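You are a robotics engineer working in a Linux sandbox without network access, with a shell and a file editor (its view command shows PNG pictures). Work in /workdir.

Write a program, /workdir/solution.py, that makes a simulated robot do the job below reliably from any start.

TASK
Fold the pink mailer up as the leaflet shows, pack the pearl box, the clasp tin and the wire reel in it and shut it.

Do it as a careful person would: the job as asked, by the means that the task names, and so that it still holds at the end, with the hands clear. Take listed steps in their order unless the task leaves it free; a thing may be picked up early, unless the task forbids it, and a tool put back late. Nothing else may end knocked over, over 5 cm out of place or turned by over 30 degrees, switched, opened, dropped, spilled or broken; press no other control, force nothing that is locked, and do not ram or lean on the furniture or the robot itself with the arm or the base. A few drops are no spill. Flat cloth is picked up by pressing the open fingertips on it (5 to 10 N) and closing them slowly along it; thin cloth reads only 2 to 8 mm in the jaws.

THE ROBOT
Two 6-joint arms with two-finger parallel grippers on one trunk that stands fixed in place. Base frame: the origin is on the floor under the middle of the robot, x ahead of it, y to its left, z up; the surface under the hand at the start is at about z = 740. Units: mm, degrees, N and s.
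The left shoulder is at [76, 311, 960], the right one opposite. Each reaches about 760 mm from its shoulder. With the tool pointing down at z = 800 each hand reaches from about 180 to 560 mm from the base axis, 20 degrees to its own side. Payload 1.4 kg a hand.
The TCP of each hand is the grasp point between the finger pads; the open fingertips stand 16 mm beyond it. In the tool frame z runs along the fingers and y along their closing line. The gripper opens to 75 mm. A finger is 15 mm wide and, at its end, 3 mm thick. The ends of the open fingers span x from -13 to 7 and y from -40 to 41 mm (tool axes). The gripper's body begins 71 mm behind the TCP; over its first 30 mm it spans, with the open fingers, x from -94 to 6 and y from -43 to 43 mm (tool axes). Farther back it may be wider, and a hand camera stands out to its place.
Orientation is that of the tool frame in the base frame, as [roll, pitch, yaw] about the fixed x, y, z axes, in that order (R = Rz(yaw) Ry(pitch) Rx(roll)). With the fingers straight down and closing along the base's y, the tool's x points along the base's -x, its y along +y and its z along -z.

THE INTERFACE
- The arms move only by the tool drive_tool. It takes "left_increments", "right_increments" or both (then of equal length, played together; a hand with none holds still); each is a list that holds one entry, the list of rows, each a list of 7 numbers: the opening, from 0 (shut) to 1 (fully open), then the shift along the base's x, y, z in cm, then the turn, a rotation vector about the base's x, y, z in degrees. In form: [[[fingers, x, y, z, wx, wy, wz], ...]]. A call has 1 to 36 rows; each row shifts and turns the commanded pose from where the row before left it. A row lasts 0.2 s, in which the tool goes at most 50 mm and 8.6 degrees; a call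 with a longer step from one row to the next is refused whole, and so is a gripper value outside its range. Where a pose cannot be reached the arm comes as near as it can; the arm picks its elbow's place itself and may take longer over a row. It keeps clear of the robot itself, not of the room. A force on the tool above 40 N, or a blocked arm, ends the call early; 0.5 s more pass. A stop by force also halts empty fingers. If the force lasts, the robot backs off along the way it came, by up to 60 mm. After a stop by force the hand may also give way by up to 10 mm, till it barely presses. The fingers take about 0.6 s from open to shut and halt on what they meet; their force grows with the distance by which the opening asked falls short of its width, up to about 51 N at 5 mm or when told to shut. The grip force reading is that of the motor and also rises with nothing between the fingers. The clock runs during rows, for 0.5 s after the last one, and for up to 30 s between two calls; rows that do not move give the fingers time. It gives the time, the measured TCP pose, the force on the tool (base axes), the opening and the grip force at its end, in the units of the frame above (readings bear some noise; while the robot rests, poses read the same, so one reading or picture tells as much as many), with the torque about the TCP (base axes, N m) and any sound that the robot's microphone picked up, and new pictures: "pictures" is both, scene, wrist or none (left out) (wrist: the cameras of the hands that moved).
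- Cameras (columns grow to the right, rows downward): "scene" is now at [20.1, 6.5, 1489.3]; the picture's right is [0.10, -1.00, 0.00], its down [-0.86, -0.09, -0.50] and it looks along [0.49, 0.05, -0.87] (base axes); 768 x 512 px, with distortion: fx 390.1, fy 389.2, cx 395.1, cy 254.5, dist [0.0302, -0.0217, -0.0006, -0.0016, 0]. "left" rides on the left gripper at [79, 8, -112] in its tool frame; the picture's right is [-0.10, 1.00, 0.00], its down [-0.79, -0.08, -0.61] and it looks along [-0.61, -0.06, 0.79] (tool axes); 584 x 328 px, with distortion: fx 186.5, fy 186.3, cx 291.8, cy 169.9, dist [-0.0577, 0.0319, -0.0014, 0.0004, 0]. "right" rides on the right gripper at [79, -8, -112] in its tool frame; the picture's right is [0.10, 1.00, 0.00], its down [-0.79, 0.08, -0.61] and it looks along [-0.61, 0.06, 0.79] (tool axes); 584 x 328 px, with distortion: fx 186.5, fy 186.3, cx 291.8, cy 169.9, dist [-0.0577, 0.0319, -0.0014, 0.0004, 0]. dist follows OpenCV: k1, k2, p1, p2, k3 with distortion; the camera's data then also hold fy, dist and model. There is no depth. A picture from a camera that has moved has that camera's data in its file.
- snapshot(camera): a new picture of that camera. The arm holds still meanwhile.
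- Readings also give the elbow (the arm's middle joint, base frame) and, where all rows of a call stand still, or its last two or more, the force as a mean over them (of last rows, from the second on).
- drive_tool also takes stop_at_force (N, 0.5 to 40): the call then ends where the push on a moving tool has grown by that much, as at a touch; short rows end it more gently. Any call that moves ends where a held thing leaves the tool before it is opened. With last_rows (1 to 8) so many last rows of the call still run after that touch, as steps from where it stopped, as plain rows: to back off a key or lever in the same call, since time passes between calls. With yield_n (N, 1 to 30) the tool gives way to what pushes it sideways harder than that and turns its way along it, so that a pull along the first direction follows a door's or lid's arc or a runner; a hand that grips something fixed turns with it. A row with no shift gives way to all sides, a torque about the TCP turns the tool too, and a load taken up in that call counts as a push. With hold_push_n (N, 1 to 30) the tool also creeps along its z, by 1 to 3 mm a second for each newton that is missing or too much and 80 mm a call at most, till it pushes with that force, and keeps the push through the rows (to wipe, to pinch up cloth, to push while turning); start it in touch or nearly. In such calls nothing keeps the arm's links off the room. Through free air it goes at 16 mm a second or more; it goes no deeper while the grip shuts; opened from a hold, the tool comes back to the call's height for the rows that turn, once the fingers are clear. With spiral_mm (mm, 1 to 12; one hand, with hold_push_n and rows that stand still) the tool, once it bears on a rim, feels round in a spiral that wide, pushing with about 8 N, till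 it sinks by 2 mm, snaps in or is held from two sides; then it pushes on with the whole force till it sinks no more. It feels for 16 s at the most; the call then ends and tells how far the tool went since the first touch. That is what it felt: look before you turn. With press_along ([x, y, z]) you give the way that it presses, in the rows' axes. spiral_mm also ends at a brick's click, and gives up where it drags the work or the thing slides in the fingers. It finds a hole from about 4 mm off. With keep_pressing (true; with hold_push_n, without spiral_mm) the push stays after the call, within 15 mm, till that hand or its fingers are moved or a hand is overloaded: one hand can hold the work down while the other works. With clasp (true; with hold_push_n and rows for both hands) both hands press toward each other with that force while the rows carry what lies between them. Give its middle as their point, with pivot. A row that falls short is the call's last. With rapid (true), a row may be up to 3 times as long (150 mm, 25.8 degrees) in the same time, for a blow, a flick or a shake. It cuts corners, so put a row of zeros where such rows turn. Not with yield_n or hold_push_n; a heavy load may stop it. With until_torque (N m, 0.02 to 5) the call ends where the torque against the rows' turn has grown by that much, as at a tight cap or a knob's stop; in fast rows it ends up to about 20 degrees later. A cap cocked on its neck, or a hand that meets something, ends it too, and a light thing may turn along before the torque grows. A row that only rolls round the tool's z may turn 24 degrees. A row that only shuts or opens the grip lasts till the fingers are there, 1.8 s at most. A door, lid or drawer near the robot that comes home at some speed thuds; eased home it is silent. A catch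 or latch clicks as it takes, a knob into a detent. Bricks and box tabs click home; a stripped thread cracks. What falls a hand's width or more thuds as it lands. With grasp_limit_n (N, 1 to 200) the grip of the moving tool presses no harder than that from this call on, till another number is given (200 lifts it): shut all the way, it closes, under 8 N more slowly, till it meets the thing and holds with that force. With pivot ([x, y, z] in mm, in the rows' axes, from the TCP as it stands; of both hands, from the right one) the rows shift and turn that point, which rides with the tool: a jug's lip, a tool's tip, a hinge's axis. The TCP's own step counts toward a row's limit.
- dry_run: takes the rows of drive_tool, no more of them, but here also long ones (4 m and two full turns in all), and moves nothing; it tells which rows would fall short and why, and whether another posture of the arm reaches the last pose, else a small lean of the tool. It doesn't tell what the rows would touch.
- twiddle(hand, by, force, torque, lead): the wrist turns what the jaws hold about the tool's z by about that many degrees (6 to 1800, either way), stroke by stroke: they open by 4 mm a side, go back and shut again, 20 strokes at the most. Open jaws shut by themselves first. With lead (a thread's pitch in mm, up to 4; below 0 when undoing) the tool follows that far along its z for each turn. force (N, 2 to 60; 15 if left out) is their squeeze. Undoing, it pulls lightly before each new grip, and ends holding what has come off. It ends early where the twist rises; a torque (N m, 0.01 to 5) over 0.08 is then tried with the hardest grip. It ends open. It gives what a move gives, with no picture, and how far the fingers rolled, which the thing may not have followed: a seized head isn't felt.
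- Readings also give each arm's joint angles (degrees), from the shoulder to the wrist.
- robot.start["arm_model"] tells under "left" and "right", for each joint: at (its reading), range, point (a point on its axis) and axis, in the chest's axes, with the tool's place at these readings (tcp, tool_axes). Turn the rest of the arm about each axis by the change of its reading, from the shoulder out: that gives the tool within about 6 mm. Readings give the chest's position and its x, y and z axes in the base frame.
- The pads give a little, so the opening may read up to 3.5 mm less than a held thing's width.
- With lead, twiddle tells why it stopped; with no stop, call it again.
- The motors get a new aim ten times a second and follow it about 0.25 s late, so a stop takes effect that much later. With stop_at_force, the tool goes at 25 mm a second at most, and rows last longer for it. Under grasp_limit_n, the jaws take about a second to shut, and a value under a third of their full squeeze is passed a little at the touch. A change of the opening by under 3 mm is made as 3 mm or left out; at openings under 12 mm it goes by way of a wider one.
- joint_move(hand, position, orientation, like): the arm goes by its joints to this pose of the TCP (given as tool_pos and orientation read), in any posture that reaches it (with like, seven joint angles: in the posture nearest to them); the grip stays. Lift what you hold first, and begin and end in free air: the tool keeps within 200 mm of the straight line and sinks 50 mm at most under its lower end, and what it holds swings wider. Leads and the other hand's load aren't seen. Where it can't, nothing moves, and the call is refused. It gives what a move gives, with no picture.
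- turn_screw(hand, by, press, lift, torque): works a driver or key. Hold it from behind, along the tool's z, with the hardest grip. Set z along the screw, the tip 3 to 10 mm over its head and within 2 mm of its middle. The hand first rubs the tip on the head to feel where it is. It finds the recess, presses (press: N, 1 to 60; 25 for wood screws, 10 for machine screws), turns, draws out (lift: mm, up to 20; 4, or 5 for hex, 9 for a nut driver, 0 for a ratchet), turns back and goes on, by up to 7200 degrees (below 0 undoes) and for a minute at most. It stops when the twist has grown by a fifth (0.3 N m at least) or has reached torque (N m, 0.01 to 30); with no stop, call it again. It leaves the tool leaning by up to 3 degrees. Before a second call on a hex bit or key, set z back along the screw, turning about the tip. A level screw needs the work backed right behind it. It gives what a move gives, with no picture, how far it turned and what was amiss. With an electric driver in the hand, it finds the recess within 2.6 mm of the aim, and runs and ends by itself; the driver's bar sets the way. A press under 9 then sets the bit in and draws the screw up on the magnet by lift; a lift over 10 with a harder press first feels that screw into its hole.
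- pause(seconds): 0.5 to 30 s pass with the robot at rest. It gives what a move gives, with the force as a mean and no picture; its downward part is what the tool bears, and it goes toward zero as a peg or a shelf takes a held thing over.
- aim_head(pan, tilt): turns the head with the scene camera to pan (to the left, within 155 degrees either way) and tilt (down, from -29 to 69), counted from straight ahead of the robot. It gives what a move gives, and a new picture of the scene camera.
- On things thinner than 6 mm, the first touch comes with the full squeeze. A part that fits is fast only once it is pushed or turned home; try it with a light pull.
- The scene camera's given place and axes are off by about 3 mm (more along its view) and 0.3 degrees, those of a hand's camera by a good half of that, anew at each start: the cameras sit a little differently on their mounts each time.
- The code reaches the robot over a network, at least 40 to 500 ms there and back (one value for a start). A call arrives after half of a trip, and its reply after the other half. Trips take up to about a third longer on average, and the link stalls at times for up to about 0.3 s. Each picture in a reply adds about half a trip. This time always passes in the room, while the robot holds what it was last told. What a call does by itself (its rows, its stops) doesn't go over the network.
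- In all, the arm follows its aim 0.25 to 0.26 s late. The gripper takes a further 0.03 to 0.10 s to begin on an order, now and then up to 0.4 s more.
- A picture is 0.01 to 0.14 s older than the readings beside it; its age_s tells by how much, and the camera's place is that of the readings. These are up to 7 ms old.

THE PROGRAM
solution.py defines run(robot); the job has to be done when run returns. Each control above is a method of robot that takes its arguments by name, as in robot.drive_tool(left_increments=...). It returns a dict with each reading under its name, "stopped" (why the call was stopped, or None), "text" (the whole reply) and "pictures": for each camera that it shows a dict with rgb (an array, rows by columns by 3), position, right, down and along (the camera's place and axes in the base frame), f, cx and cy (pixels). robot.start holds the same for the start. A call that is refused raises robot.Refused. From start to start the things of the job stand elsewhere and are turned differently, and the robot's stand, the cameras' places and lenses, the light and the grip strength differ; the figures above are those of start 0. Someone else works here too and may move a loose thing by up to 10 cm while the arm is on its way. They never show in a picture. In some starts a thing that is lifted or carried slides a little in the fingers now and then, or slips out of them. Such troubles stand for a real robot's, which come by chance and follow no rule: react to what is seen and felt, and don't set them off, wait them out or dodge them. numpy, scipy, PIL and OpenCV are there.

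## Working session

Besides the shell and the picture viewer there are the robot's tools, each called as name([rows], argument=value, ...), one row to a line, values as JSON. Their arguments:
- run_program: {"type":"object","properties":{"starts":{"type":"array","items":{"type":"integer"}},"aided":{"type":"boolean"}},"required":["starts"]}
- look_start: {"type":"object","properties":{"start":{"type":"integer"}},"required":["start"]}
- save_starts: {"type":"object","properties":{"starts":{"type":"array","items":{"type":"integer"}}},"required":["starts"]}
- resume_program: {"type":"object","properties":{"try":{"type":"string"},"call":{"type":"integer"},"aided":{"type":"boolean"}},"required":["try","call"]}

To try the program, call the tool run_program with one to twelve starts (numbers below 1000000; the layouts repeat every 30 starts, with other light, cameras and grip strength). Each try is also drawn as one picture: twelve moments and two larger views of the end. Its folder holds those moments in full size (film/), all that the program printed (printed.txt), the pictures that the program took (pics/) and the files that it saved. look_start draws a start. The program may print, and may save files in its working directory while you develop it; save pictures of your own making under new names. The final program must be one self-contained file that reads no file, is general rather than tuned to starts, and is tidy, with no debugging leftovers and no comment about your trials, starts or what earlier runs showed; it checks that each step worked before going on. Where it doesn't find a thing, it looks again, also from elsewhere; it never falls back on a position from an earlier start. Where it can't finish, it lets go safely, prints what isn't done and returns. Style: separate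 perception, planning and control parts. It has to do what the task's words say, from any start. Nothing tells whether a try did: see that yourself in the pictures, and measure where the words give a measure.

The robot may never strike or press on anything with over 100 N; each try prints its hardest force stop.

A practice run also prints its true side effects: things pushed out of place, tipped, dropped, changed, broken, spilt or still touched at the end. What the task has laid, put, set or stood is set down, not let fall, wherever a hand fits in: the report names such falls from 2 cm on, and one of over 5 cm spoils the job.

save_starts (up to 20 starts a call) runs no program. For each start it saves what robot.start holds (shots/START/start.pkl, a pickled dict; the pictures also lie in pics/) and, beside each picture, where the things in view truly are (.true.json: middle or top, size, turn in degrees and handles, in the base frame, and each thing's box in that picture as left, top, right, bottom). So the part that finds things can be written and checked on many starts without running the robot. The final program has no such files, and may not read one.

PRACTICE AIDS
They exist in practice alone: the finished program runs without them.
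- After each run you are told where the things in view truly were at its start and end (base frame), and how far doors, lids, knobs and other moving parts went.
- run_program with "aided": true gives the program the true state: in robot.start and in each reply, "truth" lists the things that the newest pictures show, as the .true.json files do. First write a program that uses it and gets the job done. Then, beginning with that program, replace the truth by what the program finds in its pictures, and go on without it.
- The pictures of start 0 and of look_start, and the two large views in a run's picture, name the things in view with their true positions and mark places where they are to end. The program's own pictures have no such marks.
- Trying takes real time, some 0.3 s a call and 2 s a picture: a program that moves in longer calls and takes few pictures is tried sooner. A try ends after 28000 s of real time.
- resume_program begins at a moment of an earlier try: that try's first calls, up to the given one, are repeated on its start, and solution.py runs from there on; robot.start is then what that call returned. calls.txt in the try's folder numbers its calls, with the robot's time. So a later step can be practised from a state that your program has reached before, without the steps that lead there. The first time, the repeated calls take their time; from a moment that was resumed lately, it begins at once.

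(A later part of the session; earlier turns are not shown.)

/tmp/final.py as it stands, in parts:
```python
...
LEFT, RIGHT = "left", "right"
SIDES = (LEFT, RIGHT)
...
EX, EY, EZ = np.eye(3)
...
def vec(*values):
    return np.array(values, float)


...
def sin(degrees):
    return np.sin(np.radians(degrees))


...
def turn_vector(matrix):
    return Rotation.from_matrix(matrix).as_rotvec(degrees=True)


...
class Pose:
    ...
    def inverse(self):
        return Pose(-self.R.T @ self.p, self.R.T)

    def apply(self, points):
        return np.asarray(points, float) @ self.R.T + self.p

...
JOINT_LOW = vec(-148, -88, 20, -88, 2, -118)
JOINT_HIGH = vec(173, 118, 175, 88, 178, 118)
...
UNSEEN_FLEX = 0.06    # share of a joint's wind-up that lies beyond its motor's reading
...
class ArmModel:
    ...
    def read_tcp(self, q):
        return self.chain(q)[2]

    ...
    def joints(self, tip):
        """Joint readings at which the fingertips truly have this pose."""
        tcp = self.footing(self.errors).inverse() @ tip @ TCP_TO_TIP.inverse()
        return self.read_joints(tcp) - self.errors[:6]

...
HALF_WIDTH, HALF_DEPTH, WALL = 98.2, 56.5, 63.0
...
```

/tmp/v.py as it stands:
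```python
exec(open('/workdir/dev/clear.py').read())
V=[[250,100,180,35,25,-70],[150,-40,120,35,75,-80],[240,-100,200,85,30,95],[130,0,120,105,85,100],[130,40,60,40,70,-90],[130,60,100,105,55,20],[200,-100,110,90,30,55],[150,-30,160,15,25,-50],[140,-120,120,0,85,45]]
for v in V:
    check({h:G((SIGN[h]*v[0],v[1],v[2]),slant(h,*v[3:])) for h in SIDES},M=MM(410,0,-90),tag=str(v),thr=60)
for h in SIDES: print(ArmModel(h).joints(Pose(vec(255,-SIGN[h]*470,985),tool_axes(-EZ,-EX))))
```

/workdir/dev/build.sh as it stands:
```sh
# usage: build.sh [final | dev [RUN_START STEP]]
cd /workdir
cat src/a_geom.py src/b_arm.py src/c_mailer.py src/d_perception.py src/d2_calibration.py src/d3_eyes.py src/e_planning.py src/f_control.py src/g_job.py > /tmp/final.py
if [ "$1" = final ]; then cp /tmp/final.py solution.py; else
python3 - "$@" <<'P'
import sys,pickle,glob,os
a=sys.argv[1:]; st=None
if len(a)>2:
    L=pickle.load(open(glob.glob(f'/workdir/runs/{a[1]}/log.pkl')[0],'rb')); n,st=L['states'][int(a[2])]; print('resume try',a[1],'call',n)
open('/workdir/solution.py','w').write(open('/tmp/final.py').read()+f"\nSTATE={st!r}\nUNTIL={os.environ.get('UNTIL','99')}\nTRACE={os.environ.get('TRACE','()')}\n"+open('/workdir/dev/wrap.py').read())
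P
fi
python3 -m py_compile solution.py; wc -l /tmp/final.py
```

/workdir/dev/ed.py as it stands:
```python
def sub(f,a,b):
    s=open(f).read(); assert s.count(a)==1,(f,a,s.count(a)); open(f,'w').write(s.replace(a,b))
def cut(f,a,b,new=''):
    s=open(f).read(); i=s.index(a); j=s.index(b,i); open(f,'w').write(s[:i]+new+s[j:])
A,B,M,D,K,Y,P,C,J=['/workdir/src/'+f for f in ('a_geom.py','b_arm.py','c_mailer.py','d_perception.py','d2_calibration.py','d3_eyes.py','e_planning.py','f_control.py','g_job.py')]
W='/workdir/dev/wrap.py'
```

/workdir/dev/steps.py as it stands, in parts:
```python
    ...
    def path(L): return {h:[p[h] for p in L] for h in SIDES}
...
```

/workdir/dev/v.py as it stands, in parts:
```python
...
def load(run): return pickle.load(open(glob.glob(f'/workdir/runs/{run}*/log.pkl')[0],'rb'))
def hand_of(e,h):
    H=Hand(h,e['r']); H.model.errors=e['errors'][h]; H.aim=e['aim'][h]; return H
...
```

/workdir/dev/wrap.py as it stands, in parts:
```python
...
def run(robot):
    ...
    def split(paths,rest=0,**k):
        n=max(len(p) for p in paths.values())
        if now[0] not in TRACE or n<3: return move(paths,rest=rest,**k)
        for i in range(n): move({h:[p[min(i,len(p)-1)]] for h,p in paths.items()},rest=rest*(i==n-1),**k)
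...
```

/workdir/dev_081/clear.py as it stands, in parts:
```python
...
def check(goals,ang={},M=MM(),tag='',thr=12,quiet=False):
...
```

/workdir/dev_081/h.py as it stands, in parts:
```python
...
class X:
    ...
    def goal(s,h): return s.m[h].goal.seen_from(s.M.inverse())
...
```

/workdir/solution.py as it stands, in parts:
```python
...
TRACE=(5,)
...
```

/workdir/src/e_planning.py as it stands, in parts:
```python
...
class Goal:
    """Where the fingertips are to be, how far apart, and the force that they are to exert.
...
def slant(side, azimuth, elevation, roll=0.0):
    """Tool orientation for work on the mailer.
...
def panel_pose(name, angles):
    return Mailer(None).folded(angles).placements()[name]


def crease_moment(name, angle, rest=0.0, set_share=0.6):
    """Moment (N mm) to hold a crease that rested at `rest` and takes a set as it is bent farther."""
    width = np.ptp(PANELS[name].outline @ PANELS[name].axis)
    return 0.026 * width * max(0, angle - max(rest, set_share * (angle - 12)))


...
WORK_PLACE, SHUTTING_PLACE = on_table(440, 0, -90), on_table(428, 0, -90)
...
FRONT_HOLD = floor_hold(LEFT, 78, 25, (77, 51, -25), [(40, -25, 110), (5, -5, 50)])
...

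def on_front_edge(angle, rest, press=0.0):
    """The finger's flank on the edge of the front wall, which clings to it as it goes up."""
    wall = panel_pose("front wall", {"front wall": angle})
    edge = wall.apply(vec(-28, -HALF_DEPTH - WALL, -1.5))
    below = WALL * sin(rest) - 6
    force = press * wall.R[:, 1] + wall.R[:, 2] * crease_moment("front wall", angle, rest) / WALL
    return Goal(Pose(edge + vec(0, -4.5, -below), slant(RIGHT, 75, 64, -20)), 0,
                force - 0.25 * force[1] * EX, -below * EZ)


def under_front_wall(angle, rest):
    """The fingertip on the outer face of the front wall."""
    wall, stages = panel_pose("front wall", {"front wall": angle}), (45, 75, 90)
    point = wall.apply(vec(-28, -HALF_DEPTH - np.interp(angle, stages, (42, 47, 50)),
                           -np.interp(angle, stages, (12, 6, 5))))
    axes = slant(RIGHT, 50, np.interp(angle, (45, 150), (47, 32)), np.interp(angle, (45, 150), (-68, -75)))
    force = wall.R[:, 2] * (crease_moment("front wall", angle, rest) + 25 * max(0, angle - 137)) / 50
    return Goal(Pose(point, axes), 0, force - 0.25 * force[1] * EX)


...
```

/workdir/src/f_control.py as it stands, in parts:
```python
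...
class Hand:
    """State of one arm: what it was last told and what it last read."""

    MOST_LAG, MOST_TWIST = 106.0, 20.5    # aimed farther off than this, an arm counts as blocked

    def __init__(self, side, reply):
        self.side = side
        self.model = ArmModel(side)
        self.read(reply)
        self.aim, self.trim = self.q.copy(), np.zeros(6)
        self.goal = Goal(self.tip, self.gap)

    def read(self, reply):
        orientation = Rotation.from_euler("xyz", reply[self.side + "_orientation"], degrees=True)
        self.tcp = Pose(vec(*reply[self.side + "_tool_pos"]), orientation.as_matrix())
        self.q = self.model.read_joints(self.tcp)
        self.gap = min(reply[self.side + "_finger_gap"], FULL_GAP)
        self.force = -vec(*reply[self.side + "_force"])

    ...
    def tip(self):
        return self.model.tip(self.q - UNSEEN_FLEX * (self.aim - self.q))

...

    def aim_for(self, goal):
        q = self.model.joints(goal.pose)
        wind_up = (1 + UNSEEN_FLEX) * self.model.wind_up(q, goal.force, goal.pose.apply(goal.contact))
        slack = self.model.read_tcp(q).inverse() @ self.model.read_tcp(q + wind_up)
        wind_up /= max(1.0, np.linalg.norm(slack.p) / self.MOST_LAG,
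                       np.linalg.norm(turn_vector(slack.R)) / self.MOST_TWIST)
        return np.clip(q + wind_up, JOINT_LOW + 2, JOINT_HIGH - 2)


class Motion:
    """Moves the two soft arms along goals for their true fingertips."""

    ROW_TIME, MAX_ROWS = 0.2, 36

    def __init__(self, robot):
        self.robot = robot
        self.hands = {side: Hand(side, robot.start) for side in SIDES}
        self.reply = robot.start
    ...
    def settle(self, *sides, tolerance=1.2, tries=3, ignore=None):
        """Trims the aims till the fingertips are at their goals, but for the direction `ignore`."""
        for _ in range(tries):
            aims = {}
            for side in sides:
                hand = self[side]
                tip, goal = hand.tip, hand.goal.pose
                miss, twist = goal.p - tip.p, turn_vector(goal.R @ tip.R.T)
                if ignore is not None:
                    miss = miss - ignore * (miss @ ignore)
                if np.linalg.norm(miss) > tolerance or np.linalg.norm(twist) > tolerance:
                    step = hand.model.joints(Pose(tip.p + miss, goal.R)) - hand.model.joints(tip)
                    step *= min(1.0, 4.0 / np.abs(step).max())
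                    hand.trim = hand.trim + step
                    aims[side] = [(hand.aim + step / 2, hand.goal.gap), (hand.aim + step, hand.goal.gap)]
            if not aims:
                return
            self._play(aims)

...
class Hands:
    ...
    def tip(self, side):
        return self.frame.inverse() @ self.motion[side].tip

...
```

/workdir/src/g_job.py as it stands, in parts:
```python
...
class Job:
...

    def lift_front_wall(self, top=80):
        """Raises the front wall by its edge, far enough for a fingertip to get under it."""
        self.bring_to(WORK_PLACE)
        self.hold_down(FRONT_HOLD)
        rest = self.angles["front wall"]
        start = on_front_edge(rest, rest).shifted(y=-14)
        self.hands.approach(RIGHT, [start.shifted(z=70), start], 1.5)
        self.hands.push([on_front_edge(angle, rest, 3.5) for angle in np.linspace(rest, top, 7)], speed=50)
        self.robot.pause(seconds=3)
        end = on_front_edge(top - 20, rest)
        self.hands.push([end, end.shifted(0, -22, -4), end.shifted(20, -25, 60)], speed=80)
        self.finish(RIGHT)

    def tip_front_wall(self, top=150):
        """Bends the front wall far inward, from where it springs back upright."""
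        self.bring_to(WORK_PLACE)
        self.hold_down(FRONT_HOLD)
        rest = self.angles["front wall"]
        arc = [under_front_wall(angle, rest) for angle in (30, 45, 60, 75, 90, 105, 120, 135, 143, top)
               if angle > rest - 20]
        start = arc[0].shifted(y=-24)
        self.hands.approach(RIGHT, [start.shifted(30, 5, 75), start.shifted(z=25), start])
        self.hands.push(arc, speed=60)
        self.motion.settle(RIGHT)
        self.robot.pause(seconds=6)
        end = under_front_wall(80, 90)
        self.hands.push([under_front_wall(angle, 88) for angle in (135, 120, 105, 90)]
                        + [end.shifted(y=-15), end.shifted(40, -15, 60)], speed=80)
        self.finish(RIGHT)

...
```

```bash
cd /workdir && cat > /tmp/e.py <<'E'
exec(open('/workdir/dev/ed.py').read())
cut(P,'def on_front_edge','def under_front_wall','''def on_front_edge(angle, rest, press=0.0):
    """The finger's flank on the edge of the front wall, which clings to it as it goes up."""
    wall = panel_pose("front wall", {"front wall": angle})
    edge = wall.apply(vec(-60, -HALF_DEPTH - WALL, -1.5))
    below = WALL * sin(rest) - 6
    force = press * EY + wall.R[:, 2] * crease_moment("front wall", angle, rest) / WALL
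    return Goal(Pose(edge + vec(0, -4.5, -below), slant(RIGHT, 70, 60, -20)), 0,
                force - 0.15 * force[1] * EX, -below * EZ)


''')
sub(J,'on_front_edge(angle, rest, 3.5)','on_front_edge(angle, rest, 2.5)')
sub(J,'def lift_front_wall(self, top=80)','def lift_front_wall(self, top=75)')
sub(P,'''    return Goal(Pose(point, axes), 0, force - 0.25 * force[1] * EX)''','''    return Goal(Pose(point, axes), 0, force - 0.35 * force[1] * EX)''')
sub(W,'if now[0] not in TRACE or n<3:','if now[0] not in TRACE or n<2:')
E
python3 /tmp/e.py; TRACE='(5,)' UNTIL=5 sh dev/build.sh dev 086_start8 5; cat > /tmp/s4.py <<'E'
import sys; sys.path.insert(0,'/workdir/dev')
from fake import *
ang={'back wall':84,'left inner wall':20,'right inner wall':20,'left back ear':-8,'right back ear':-8}
for a in (18,45,75,85): check({RIGHT:on_front_edge(a,18,2.5),LEFT:FRONT_HOLD.goal},{**ang,'front wall':a},WORK_PLACE,str(a),thr=20)
for a in (30,45,75,110,150): check({RIGHT:under_front_wall(a,40),LEFT:FRONT_HOLD.goal},{**ang,'front wall':max(a,40)},WORK_PLACE,str(a),thr=15); print(under_front_wall(a,40).pose.p)
E
python3 /tmp/s4.py
```

```text
resume try 086_start8 call 233
2136 /tmp/final.py
18  r q[ 55.  37. 113.   1.  82. -33.] mg62 wind20 l q[ 22.  40. 110.   5.  59. -73.] mg45 wind89 | r.finger-front wall 6, l.body-left lid wing 12, l.j5-tuck 12, l.j5-left lid wing 18, l.j5-lid 19
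45  r q[ 53.  34. 110.   7.  81. -35.] mg65 wind39 l q[ 22.  40. 110.   5.  59. -73.] mg45 wind89 | r.finger-front wall 6, l.body-left lid wing 12, l.j5-tuck 12, body-body 16, l.j5-left lid wing 18, l.j5-lid 19
75  r q[ 50.  35. 103.  13.  80. -38.] mg68 wind48 l q[ 22.  40. 110.   5.  59. -73.] mg45 wind89 | r.finger-front wall 7, body-finger 11, body-body 11, l.body-left lid wing 12, l.j5-tuck 12, wrist-j5 18, l.j5-left lid wing 18, fore-j5 19, l.j5-lid 19, wrist-body 19
85  r q[ 49.  36. 101.  15.  79. -39.] mg66 wind49 l q[ 22.  40. 110.   5.  59. -73.] mg45 wind89 | body-finger 1, r.finger-front wall 6, body-body 10, l.body-left lid wing 12, l.j5-tuck 12, wrist-body 12, wrist-j5 16, motor-body 16, l.j5-left lid wing 18, fore-j5 19, l.j5-lid 19
30  r q[ 57.  34. 135. -32.  95. -63.] mg40 wind0 l q[ 22.  40. 110.   5.  59. -73.] mg45 wind89 | r.finger-front wall 6, l.body-left lid wing 12, l.j5-tuck 12
[-28. -99.  12.]
45  r q[ 56.  32. 134. -29.  94. -63.] mg41 wind6 l q[ 22.  40. 110.   5.  59. -73.] mg45 wind89 | r.finger-front wall 3, l.body-left lid wing 12, l.j5-tuck 12
[-28. -95.  23.]
75  r q[ 54.  29. 135. -32.  93. -67.] mg40 wind33 l q[ 22.  40. 110.   5.  59. -73.] mg45 wind89 | r.finger-front wall 7, l.body-left lid wing 12, l.j5-tuck 12
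[-28. -74.  45.]
110  r q[ 50.  32. 135. -39.  90. -72.] mg40 wind20 l q[ 22.  40. 110.   5.  59. -73.] mg45 wind89 | l.body-left front ear 9, l.body-left lid wing 12, l.j5-tuck 12
[-28. -44.  50.]
150  r q[ 46.  42. 133. -53.  87. -77.] mg35 wind73 l q[ 22.  40. 110.   5.  59. -73.] mg45 wind89 | l.body-left lid wing 12, l.j5-tuck 12, l.finger-front wall 14
[-28. -16.  31.]
```

resume_program(try="086_start8", call=233, aided=true)

```text
start 8: the program ran to its end; ended at 582 s after 63 calls; force stops 0; side effects: none; picture: runs/090_start8/film.png
truly, at the start (base frame, mm): pink mailer middle [394.0, -21.0, 741.0], turned -88.0 degrees; pearl box middle [666.0, 266.0, 748.0], turned 91.0 degrees; pink mailer inside top [398.0, -21.0, 743.0], turned -88.0 degrees; clasp tin middle [423.0, 296.0, 748.0], turned 148.0 degrees; wire reel middle [491.0, -398.0, 748.0], turned 29.0 degrees; pink mailer right wall top middle [400.0, -186.0, 741.0], turned to 0.0 degrees (shut 90.0, open 0.0); pink mailer right outer wall middle [399.0, -151.0, 741.0], turned to -0.0 degrees (shut 90.0, open 0.0); pink mailer right front ear middle [312.0, -144.0, 741.0], turned to -0.0 degrees (shut 90.0, open 0.0); pink mailer right inner wall middle [402.0, -220.0, 741.0], turned to 0.0 degrees (shut 90.0, open 0.0); pink mailer left front ear middle [303.0, 95.0, 741.0], turned to -0.0 degrees (shut 90.0, open 0.0); pink mailer left outer wall middle [389.0, 109.0, 741.0], turned to -0.0 degrees (shut 90.0, open 0.0); pink mailer left wall top middle [387.0, 144.0, 741.0], turned to 0.0 degrees (shut 90.0, open 0.0); pink mailer right back ear middle [485.0, -138.0, 741.0], turned to 0.0 degrees (shut 90.0, open 0.0); pink mailer left inner wall middle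 [386.0, 178.0, 741.0], turned to 0.0 degrees (shut 90.0, open 0.0); pink mailer front wall middle [306.0, -25.0, 741.0], turned to 0.0 degrees (shut 90.0, open 0.0); pink mailer left back ear middle [476.0, 102.0, 741.0], turned to 0.0 degrees (shut 90.0, open 0.0)
truly, at the end (base frame, mm): pink mailer middle [446.0, -1.0, 741.0], turned -90.0 degrees; pink mailer inside top [450.0, -1.0, 743.0], turned -90.0 degrees; clasp tin middle [423.0, 436.0, 748.0], turned 169.0 degrees; wire reel middle [435.0, -467.0, 748.0], turned 33.0 degrees; pink mailer right lid wing middle [518.0, -111.0, 859.0], turned to -1.8 degrees (shut 90.0, open 0.0); pink mailer left lid wing middle [518.0, 109.0, 859.0], turned to 0.1 degrees (shut 90.0, open 0.0); pink mailer right inner wall middle [445.0, -198.0, 752.0], turned to 19.4 degrees (shut 90.0, open 0.0); pink mailer left inner wall middle [446.0, 197.0, 751.0], turned to 18.2 degrees (shut 90.0, open 0.0); pink mailer right front ear middle [361.0, -120.0, 753.0], turned to 0.0 degrees (shut 90.0, open 0.0); pink mailer right wall top middle [445.0, -166.0, 742.0], turned to 0.1 degrees (shut 90.0, open 0.0); pink mailer left front ear middle [362.0, 120.0, 753.0], turned to -0.2 degrees (shut 90.0, open 0.0); pink mailer left wall top middle [446.0, 164.0, 742.0], turned to 0.4 degrees (shut 90.0, open 0.0); pink mailer right outer wall middle [445.0, -131.0, 742.0], turned to 0.0 degrees (shut 90.0, open 0.0); pink mailer left outer wall middle [446.0, 129.0, 742.0], turned to 0.0 degrees (shut 90.0, open 0.0); pink mailer right back ear middle [509.0, -121.0, 771.0], turned to -8.2 degrees (shut 90.0, open 0.0); pink mailer left back ear middle [511.0, 119.0, 771.0], turned to -11.2 degrees (shut 90.0, open 0.0)
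truly, parts that move: pink mailer right wall top turns from 90 (shut) to 0 (open) degrees: 0 at the start, 0 to 0.1 on the way, 0.1 at the end; pink mailer right outer wall turns from 90 (shut) to 0 (open) degrees: -0 at the start, -0 to -0 on the way, 0 at the end; pink mailer right front ear turns from 90 (shut) to 0 (open) degrees: -0 at the start, -0 to -0 on the way, 0 at the end; pink mailer right inner wall turns from 90 (shut) to 0 (open) degrees: 0 at the start, 0 to 19.4 on the way, 19.4 at the end; pink mailer left front ear turns from 90 (shut) to 0 (open) degrees: -0 at the start, -0.2 to -0 on the way, -0.2 at the end; pink mailer left outer wall turns from 90 (shut) to 0 (open) degrees: -0 at the start, -0 to -0 on the way, 0 at the end; pink mailer left wall top turns from 90 (shut) to 0 (open) degrees: 0 at the start, 0 to 0.4 on the way, 0.4 at the end; pink mailer right back ear turns from 90 (shut) to 0 (open) degrees: 0 at the start, -8.2 to 0 on the way, -8.2 at the end
 ! 269 lift_front_wall stopped in row 1 (left hand): the arm was blocked (hand on something outside); the commanded pose is now the m
 setback 269 lift_front_wall stopped in row 1 (left hand): the arm was blocked (hand on s
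 redo 296 front wall does not rise FW 22/22 BW 79/83 lid 6/0
FAILED step 5 296 Failure('the front wall does not rise')
calls 296 t 580 cpu 3
```

```bash
cd /workdir && python3 dev/v.py 090_start8 244 400 r FW,LFE,BW | grep  "lift_fr\|tip_fr"; cat runs/090*/verbose.txt
```

```text
251 lift_fron r[-58 -134 79] e[2 0 3] F[-1 1 0] g0 => [443, 0] -90 t0 BW85 FW17 LFE0
253 lift_fron r[-58 -135 9] e[2 -1 2] F[0 0 -2] g0 => [443, 0] -90 t0 BW85 FW17 LFE0
255 lift_fron r[-59 -135 5] e[1 -1 -1] F[-2 2 -1] g0 => [443, 0] -90 t0 BW85 FW17 LFE0
257 lift_fron r[-62 -134 6] e[-2 0 0] F[-2 0 -1] g0 => [443, 0] -90 t0 BW85 FW17 LFE0
259 lift_fron r[-62 -134 6] e[-2 1 0] F[1 -1 -1] g0 => [443, 0] -90 t0 BW85 FW17 LFE0
261 lift_fron r[-63 -114 12] e[-3 7 6] F[-1 4 0] g0 => [443, 0] -90 t0 BW85 FW17 LFE0
263 lift_fron r[-63 -111 20] e[-3 6 5] F[-1 3 1] g0 => [443, 0] -90 t0 BW85 FW25 LFE0
265 lift_fron r[-62 -106 28] e[-2 5 5] F[0 4 2] g0 => [443, 0] -90 t0 BW85 FW33 LFE0
267 lift_fron r[-62 -101 35] e[-2 3 4] F[-1 4 0] g0 => [443, 0] -90 t0 BW85 FW41 LFE0
269 lift_fron r[-58 -112 29] e[2 -15 -7] F[0 1 0] g0
-- 5 folding the front wall up 233 530.5
 setback 269 lift_front_wall ('stopped in row 1 (left hand): the arm was blocked (hand on something outside); the commanded pose is now the measured one',)
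296 fold_front_wall [444.   1.] -90 d[-2.  2.] -0 t0 FW 22/22 BW 79/83 lid 6/0
```

```bash
cd /workdir && cat > dev/lags.py <<'E'
import sys; sys.path.insert(0,'/workdir/dev')
from v import *
best={}
for p in sys.argv[1:]:
  for d in sorted(glob.glob(f'/workdir/runs/{p}*/log.pkl')):
    prev=None
    for e in pickle.load(open(d,'rb'))['log']:
        if 'left_tool_pos' not in e['r']: continue
        for h in SIDES:
            blocked=e['r']['stopped'] and 'blocked' in e['r']['stopped']
            if blocked and h not in e['r']['stopped']: continue
            H=hand_of(prev if blocked else e,h); a=H.model.read_tcp(e['aim'][h]); s=H.tcp.inverse()@a; v=(round(np.linalg.norm(s.p)),round(np.linalg.norm(turn_vector(s.R)),1))
            if blocked:
                s0=H.tcp.inverse()@H.model.read_tcp(prev['aim'][h]); print('BLOCKED',d[-20:-8],e['n'],e['where'],h,v,'before',round(np.linalg.norm(s0.p)),round(np.linalg.norm(turn_vector(s0.R)),1),e['aim'][h]-H.q,prev['aim'][h]-H.q,e['r']['stopped'][:18])
            elif not e['r']['stopped']:
                k=(e['where'],h[0]); b=best.get(k,(0,0,0)); best[k]=(max(b[0],v[0]),max(b[1],v[1]),max(b[2],round(abs(e['aim'][h]-H.q).max(),1)))
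        prev=e
print({k:tuple(map(float,v)) for k,v in best.items() if v[0]>70 or v[1]>14})
E
python3 dev/lags.py 086 087 088 089 090; python3 dev/v.py 090_start8 261 270 l FW
```

```text
BLOCKED s/086_start0 260 tip_front_wall right (105, np.float64(19.5)) before 101 18.4 [-2.  4.  2. 13.  4.  3.] [-2.  4.  2. 12.  3.  2.] stopped in row 2 (
BLOCKED /086_start15 301 tip_front_wall right (133, np.float64(23.4)) before 108 19.0 [ 1.  4.  5. 14. -3.  3.] [-0.  4.  3. 12. -1.  2.] stopped in row 2 (
BLOCKED s/088_start3 248 tip_front_wall left (107, np.float64(20.3)) before 107 20.2 [ 1.  5.  3. 12. -0.  2.] [ 1.  5.  3. 12.  0.  2.] stopped in row 2 (
BLOCKED s/090_start8 269 lift_front_wall left (101, np.float64(18.8)) before 100 18.8 [ 1.  5.  3. 10.  1.  2.] [ 1.  5.  3. 10.  1.  2.] stopped in row 1 (
{('pinch_up', 'r'): (106.0, 17.9, 15.3), ('lift_back_wall', 'l'): (106.0, 18.2, 10.1), ('hold_down', 'l'): (105.0, 17.4, 10.5), ('hold_down', 'r'): (94.0, 13.7, 6.7), ('finish', 'l'): (106.0, 18.2, 10.7), ('finish', 'r'): (89.0, 14.5, 7.0), ('tip_back_wall', 'l'): (92.0, 16.3, 10.7), ('tip_back_wall', 'r'): (81.0, 16.8, 9.7), ('tip_front_wall', 'l'): (108.0, 20.2, 11.5), ('tip_front_wall', 'r'): (108.0, 19.1, 12.0), ('fold_front_wall', 'l'): (93.0, 17.3, 8.7), ('turn_ears_in', 'l'): (78.0, 13.2, 15.5), ('turn_ears_in', 'r'): (94.0, 14.9, 10.9), ('fold_ears', 'l'): (78.0, 12.6, 10.5), ('fold_ears', 'r'): (80.0, 12.5, 11.3), ('seat_pinch', 'r'): (102.0, 17.3, 8.8), ('lift_front_wall', 'l'): (102.0, 19.1, 9.8)}
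261 lift_fron l[-76 23 6] e[2 -2 3] F[2 -1 -16] g0 => [443, 0] -90 t0 FW17
263 lift_fron l[-76 23 6] e[2 -2 3] F[3 0 -17] g0 => [443, 0] -90 t0 FW25
265 lift_fron l[-76 23 6] e[2 -2 3] F[2 -1 -17] g0 => [443, 0] -90 t0 FW33
267 lift_fron l[-76 23 6] e[2 -2 3] F[3 -2 -16] g0 => [443, 0] -90 t0 FW41
269 lift_fron l[-73 35 14] e[5 10 11] F[0 -1 0] g0
270 fold_fron l[-75 26 8] e[-1 -3 -2] F[1 0 0] g0
```

```bash
cd /workdir && cat > /tmp/l2.py <<'E'
import sys; sys.path.insert(0,'/workdir/dev')
from v import *
for p in ('086','087','088','089','090'):
  for d in sorted(glob.glob(f'/workdir/runs/{p}*/log.pkl')):
    prev=None
    for e in pickle.load(open(d,'rb'))['log']:
        if 'left_tool_pos' not in e['r']: continue
        for h in SIDES:
            if prev is None: continue
            H0=hand_of(prev,h); H=hand_of(e,h); s0=H0.tcp.inverse()@H.model.read_tcp(prev['aim'][h]); s1=H.tcp.inverse()@H.model.read_tcp(e['aim'][h]); step=np.linalg.norm(H.model.read_tcp(prev['aim'][h]).p-H.model.read_tcp(e['aim'][h]).p)
            bl=e['r']['stopped'] and h in e['r']['stopped']
            if np.linalg.norm(s0.p)>96 and step>0 and (bl or e['where'] not in('finish','seat_pinch','pinch_up')): print(d[-19:-8],e['n'],e['where'][:8],h[0],f"{np.linalg.norm(s0.p):.0f}/{np.linalg.norm(turn_vector(s0.R)):.1f} -> {np.linalg.norm(s1.p):.0f}/{np.linalg.norm(turn_vector(s1.R)):.1f} step {step:.0f} dq {(prev['aim'][h]-H0.q)[3]:.1f} F{np.linalg.norm(H0.force):.0f} dt {e['r']['time_s']-prev['r']['time_s']:.1f}",'BLOCKED'*bool(bl))
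        prev=e
E
python3 /tmp/l2.py; grep -l "was blocked" runs/*/printed.txt runs/*/calls.txt 2>/dev/null | wc -l; sed -n 268,272p runs/090*/calls.txt | cut -c1-400
```

```text
/086_start0 171 lift_bac l 102/17.0 -> 84/13.8 step 22 dq 8.6 F17 dt 6.3 
/086_start0 259 tip_fron r 96/17.3 -> 101/18.4 step 5 dq 11.1 F15 dt 1.1 
/086_start0 260 tip_fron r 101/18.4 -> 121/22.9 step 6 dq 12.0 F11 dt 1.5 BLOCKED
/086_start0 261 fold_fro r 121/22.9 -> 7/1.7 step 121 dq 15.7 F1 dt 1.2 
086_start15 187 lift_bac l 102/17.2 -> 93/15.3 step 10 dq 9.6 F14 dt 6.4 
086_start15 301 tip_fron r 108/19.0 -> 152/28.6 step 28 dq 11.9 F12 dt 2.1 BLOCKED
086_start15 302 fold_fro r 152/28.6 -> 10/2.3 step 152 dq 19.7 F2 dt 1.6 
/086_start8 182 lift_bac l 100/17.0 -> 84/13.7 step 20 dq 9.0 F15 dt 6.2 
/086_start8 266 tip_fron l 99/16.4 -> 74/13.5 step 31 dq 7.1 F18 dt 4.9 
/086_start8 268 tip_fron r 99/17.6 -> 102/18.6 step 6 dq 9.5 F14 dt 1.1 
/086_start8 269 tip_fron r 102/18.6 -> 103/19.1 step 5 dq 10.5 F13 dt 1.0 
/086_start8 271 tip_fron r 103/19.1 -> 2/0.3 step 175 dq 10.6 F13 dt 3.8 
/087_start0 164 lift_bac l 103/16.8 -> 85/13.9 step 21 dq 8.1 F16 dt 6.1 
087_start15 167 lift_bac l 105/16.9 -> 95/14.8 step 13 dq 8.6 F19 dt 6.4 
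/087_start3 150 lift_bac l 105/17.4 -> 79/13.0 step 29 dq 8.3 F16 dt 6.2 
/087_start3 217 fold_fro r 98/5.9 -> 7/1.5 step 98 dq -11.5 F1 dt 1.5 
/088_start3 242 tip_fron l 100/18.3 -> 108/20.1 step 6 dq 10.0 F14 dt 1.6 
/088_start3 245 tip_fron l 108/20.1 -> 107/20.2 step 4 dq 11.3 F15 dt 1.5 
/088_start3 248 tip_fron l 107/20.2 -> 123/24.1 step 2 dq 11.5 F14 dt 2.1 BLOCKED
/088_start3 249 fold_fro l 123/24.1 -> 0/0.1 step 123 dq 14.7 F1 dt 1.2 
/089_start8 251 lift_fro l 100/18.6 -> 101/18.7 step 1 dq 9.2 F16 dt 1.4 
/089_start8 253 lift_fro l 101/18.7 -> 102/19.1 step 2 dq 9.1 F16 dt 1.3 
/089_start8 255 lift_fro l 102/19.1 -> 99/18.5 step 4 dq 9.8 F16 dt 1.8 
/089_start8 257 lift_fro l 99/18.5 -> 93/17.3 step 8 dq 9.4 F16 dt 1.8 
/090_start8 263 lift_fro l 102/18.9 -> 102/18.7 step 1 dq 9.4 F17 dt 1.1 
/090_start8 265 lift_fro l 102/18.7 -> 101/18.6 step 2 dq 9.1 F18 dt 1.2 
/090_start8 267 lift_fro l 101/18.6 -> 100/18.8 step 2 dq 9.3 F17 dt 1.3 
/090_start8 269 lift_fro l 100/18.8 -> 114/21.8 step 1 dq 9.6 F17 dt 1.2 BLOCKED
/090_start8 270 fold_fro l 114/21.8 -> 3/0.8 step 114 dq 11.8 F1 dt 1.3 
8
268 558.3 s snapshot
269 559.3 s drive_tool
270 560.6 s drive_tool
271 560.8 s snapshot
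272 561.9 s drive_tool
```

```bash
cd /workdir && cat > /tmp/e.py <<'E'
exec(open('/workdir/dev/ed.py').read())
sub(C,'MOST_LAG, MOST_TWIST = 106.0, 20.5','MOST_LAG, MOST_TWIST = 90.0, 17.0')
cut(C,'    def aim_for(self, goal):','class Motion:','''    def strain(self, q, aim):
        """The lag of an arm at q behind an aim, as a share of what is allowed."""
        lag = self.model.read_tcp(q).inverse() @ self.model.read_tcp(aim)
        return max(np.linalg.norm(lag.p) / self.MOST_LAG, np.linalg.norm(turn_vector(lag.R)) / self.MOST_TWIST)

    def aim_for(self, goal):
        q = self.model.joints(goal.pose)
        wind_up = (1 + UNSEEN_FLEX) * self.model.wind_up(q, goal.force, goal.pose.apply(goal.contact))
        return np.clip(q + wind_up / max(1.0, self.strain(q, q + wind_up)), JOINT_LOW + 2, JOINT_HIGH - 2)


''')
sub(C,'''                if np.linalg.norm(miss) > tolerance or np.linalg.norm(twist) > tolerance:
                    step = hand.model.joints(Pose(tip.p + miss, goal.R)) - hand.model.joints(tip)
                    step *= min(1.0, 4.0 / np.abs(step).max())
                    hand.trim''','''                step = hand.model.joints(Pose(tip.p + miss, goal.R)) - hand.model.joints(tip)
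                step /= max(1.0, np.abs(step).max() / 4)
                if (max(np.linalg.norm(miss), np.linalg.norm(twist)) > tolerance
                        and hand.strain(hand.q, hand.aim + step) < 1.06):
                    hand.trim''')
sub(J,'def tip_front_wall(self, top=150)','def tip_front_wall(self, top=148)')
E
python3 /tmp/e.py; TRACE='(5,)' UNTIL=5 sh dev/build.sh dev 086_start8 5
```

```text
resume try 086_start8 call 233
2139 /tmp/final.py
```

resume_program(try="086_start8", call=233, aided=true)

```text
start 8: the program ran to its end; ended at 582 s after 63 calls; force stops 0; side effects: none; picture: runs/091_start8/film.png
truly, at the start (base frame, mm): pink mailer middle [394.0, -21.0, 741.0], turned -88.0 degrees; pearl box middle [666.0, 266.0, 748.0], turned 91.0 degrees; pink mailer inside top [398.0, -21.0, 743.0], turned -88.0 degrees; clasp tin middle [423.0, 296.0, 748.0], turned 148.0 degrees; wire reel middle [491.0, -398.0, 748.0], turned 29.0 degrees; pink mailer right wall top middle [400.0, -186.0, 741.0], turned to 0.0 degrees (shut 90.0, open 0.0); pink mailer right outer wall middle [399.0, -151.0, 741.0], turned to -0.0 degrees (shut 90.0, open 0.0); pink mailer right front ear middle [312.0, -144.0, 741.0], turned to -0.0 degrees (shut 90.0, open 0.0); pink mailer right inner wall middle [402.0, -220.0, 741.0], turned to 0.0 degrees (shut 90.0, open 0.0); pink mailer left front ear middle [303.0, 95.0, 741.0], turned to -0.0 degrees (shut 90.0, open 0.0); pink mailer left outer wall middle [389.0, 109.0, 741.0], turned to -0.0 degrees (shut 90.0, open 0.0); pink mailer left wall top middle [387.0, 144.0, 741.0], turned to 0.0 degrees (shut 90.0, open 0.0); pink mailer right back ear middle [485.0, -138.0, 741.0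], turned to 0.0 degrees (shut 90.0, open 0.0); pink mailer left inner wall middle [386.0, 178.0, 741.0], turned to 0.0 degrees (shut 90.0, open 0.0); pink mailer front wall middle [306.0, -25.0, 741.0], turned to 0.0 degrees (shut 90.0, open 0.0); pink mailer left back ear middle [476.0, 102.0, 741.0], turned to 0.0 degrees (shut 90.0, open 0.0)
truly, at the end (base frame, mm): pink mailer middle [423.0, 8.0, 741.0], turned -85.0 degrees; pink mailer inside top [427.0, 8.0, 743.0], turned -85.0 degrees; clasp tin middle [423.0, 436.0, 748.0], turned 169.0 degrees; wire reel middle [435.0, -467.0, 748.0], turned 33.0 degrees; pink mailer left lid wing middle [490.0, 124.0, 858.0], turned to 0.1 degrees (shut 90.0, open 0.0); pink mailer right lid wing middle [510.0, -95.0, 858.0], turned to -1.8 degrees (shut 90.0, open 0.0); pink mailer left inner wall middle [406.0, 205.0, 751.0], turned to 18.2 degrees (shut 90.0, open 0.0); pink mailer right inner wall middle [440.0, -189.0, 752.0], turned to 19.3 degrees (shut 90.0, open 0.0); pink mailer left wall top middle [409.0, 172.0, 742.0], turned to 0.4 degrees (shut 90.0, open 0.0); pink mailer left back ear middle [479.0, 133.0, 770.0], turned to -11.1 degrees (shut 90.0, open 0.0); pink mailer right front ear middle [350.0, -119.0, 753.0], turned to 0.0 degrees (shut 90.0, open 0.0); pink mailer right wall top middle [438.0, -156.0, 742.0], turned to 0.1 degrees (shut 90.0, open 0.0); pink mailer left outer wall middle [412.0, 137.0, 741.0], turned to -0.0 degrees (shut 90.0, open 0.0); pink mailer left front ear middle [329.0, 120.0, 753.0], turned to -0.2 degrees (shut 90.0, open 0.0); pink mailer right outer wall middle [435.0, -122.0, 742.0], turned to 0.0 degrees (shut 90.0, open 0.0); pink mailer tuck flap middle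 [514.0, 16.0, 939.0], turned to -1.2 degrees (shut 90.0, open 0.0)
truly, parts that move: pink mailer right wall top turns from 90 (shut) to 0 (open) degrees: 0 at the start, 0 to 0.1 on the way, 0.1 at the end; pink mailer right outer wall turns from 90 (shut) to 0 (open) degrees: -0 at the start, -0 to -0 on the way, 0 at the end; pink mailer right front ear turns from 90 (shut) to 0 (open) degrees: -0 at the start, -0 to -0 on the way, 0 at the end; pink mailer right inner wall turns from 90 (shut) to 0 (open) degrees: 0 at the start, 0 to 19.4 on the way, 19.3 at the end; pink mailer left front ear turns from 90 (shut) to 0 (open) degrees: -0 at the start, -0.2 to -0 on the way, -0.2 at the end; pink mailer left outer wall turns from 90 (shut) to 0 (open) degrees: -0 at the start, -0 to -0 on the way, -0 at the end; pink mailer left wall top turns from 90 (shut) to 0 (open) degrees: 0 at the start, 0 to 0.4 on the way, 0.4 at the end; pink mailer right back ear turns from 90 (shut) to 0 (open) degrees: 0 at the start, -8.2 to 0 on the way, -8.2 at the end
 ! 269 lift_front_wall right hand out of reach, approached as far as the arm can: row 1 (row 1: the arm would meet the other arm; sho
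 setback 269 lift_front_wall a pose is out of reach
 redo 296 front wall does not rise FW 22/22 BW 78/80 lid 4/-0
FAILED step 5 296 Failure('the front wall does not rise')
calls 296 t 580 cpu 2
```

```bash
cd /workdir && python3 dev/v.py 091_start8 260 400 r FW,LFE,BW | grep  "lift_fr\|tip_fr" | sed 's/ => .* t0//'; cat runs/091*/verbose.txt
```

```text
260 lift_fron BW85 FW17 LFE0
261 lift_fron r[-63 -110 23] e[-3 6 8] F[1 2 2] g0 BW85 FW25 LFE0
263 lift_fron r[-63 -106 30] e[-3 4 7] F[-3 4 1] g0 BW85 FW33 LFE0
265 lift_fron r[-63 -102 36] e[-3 2 5] F[-1 4 2] g0 BW85 FW39 LFE0
267 lift_fron r[-62 -99 40] e[-2 -2 4] F[-1 6 1] g0 BW85 FW45 LFE0
269 lift_fron r[-62 -99 40] e[-2 -11 -1] F[-1 4 1] g0
-- 5 folding the front wall up 233 530.5
 setback 269 lift_front_wall ('a pose is out of reach',)
296 fold_front_wall [420.   9.] -85 d[-3.  1.] 0 t0 FW 22/22 BW 78/80 lid 4/-0
```

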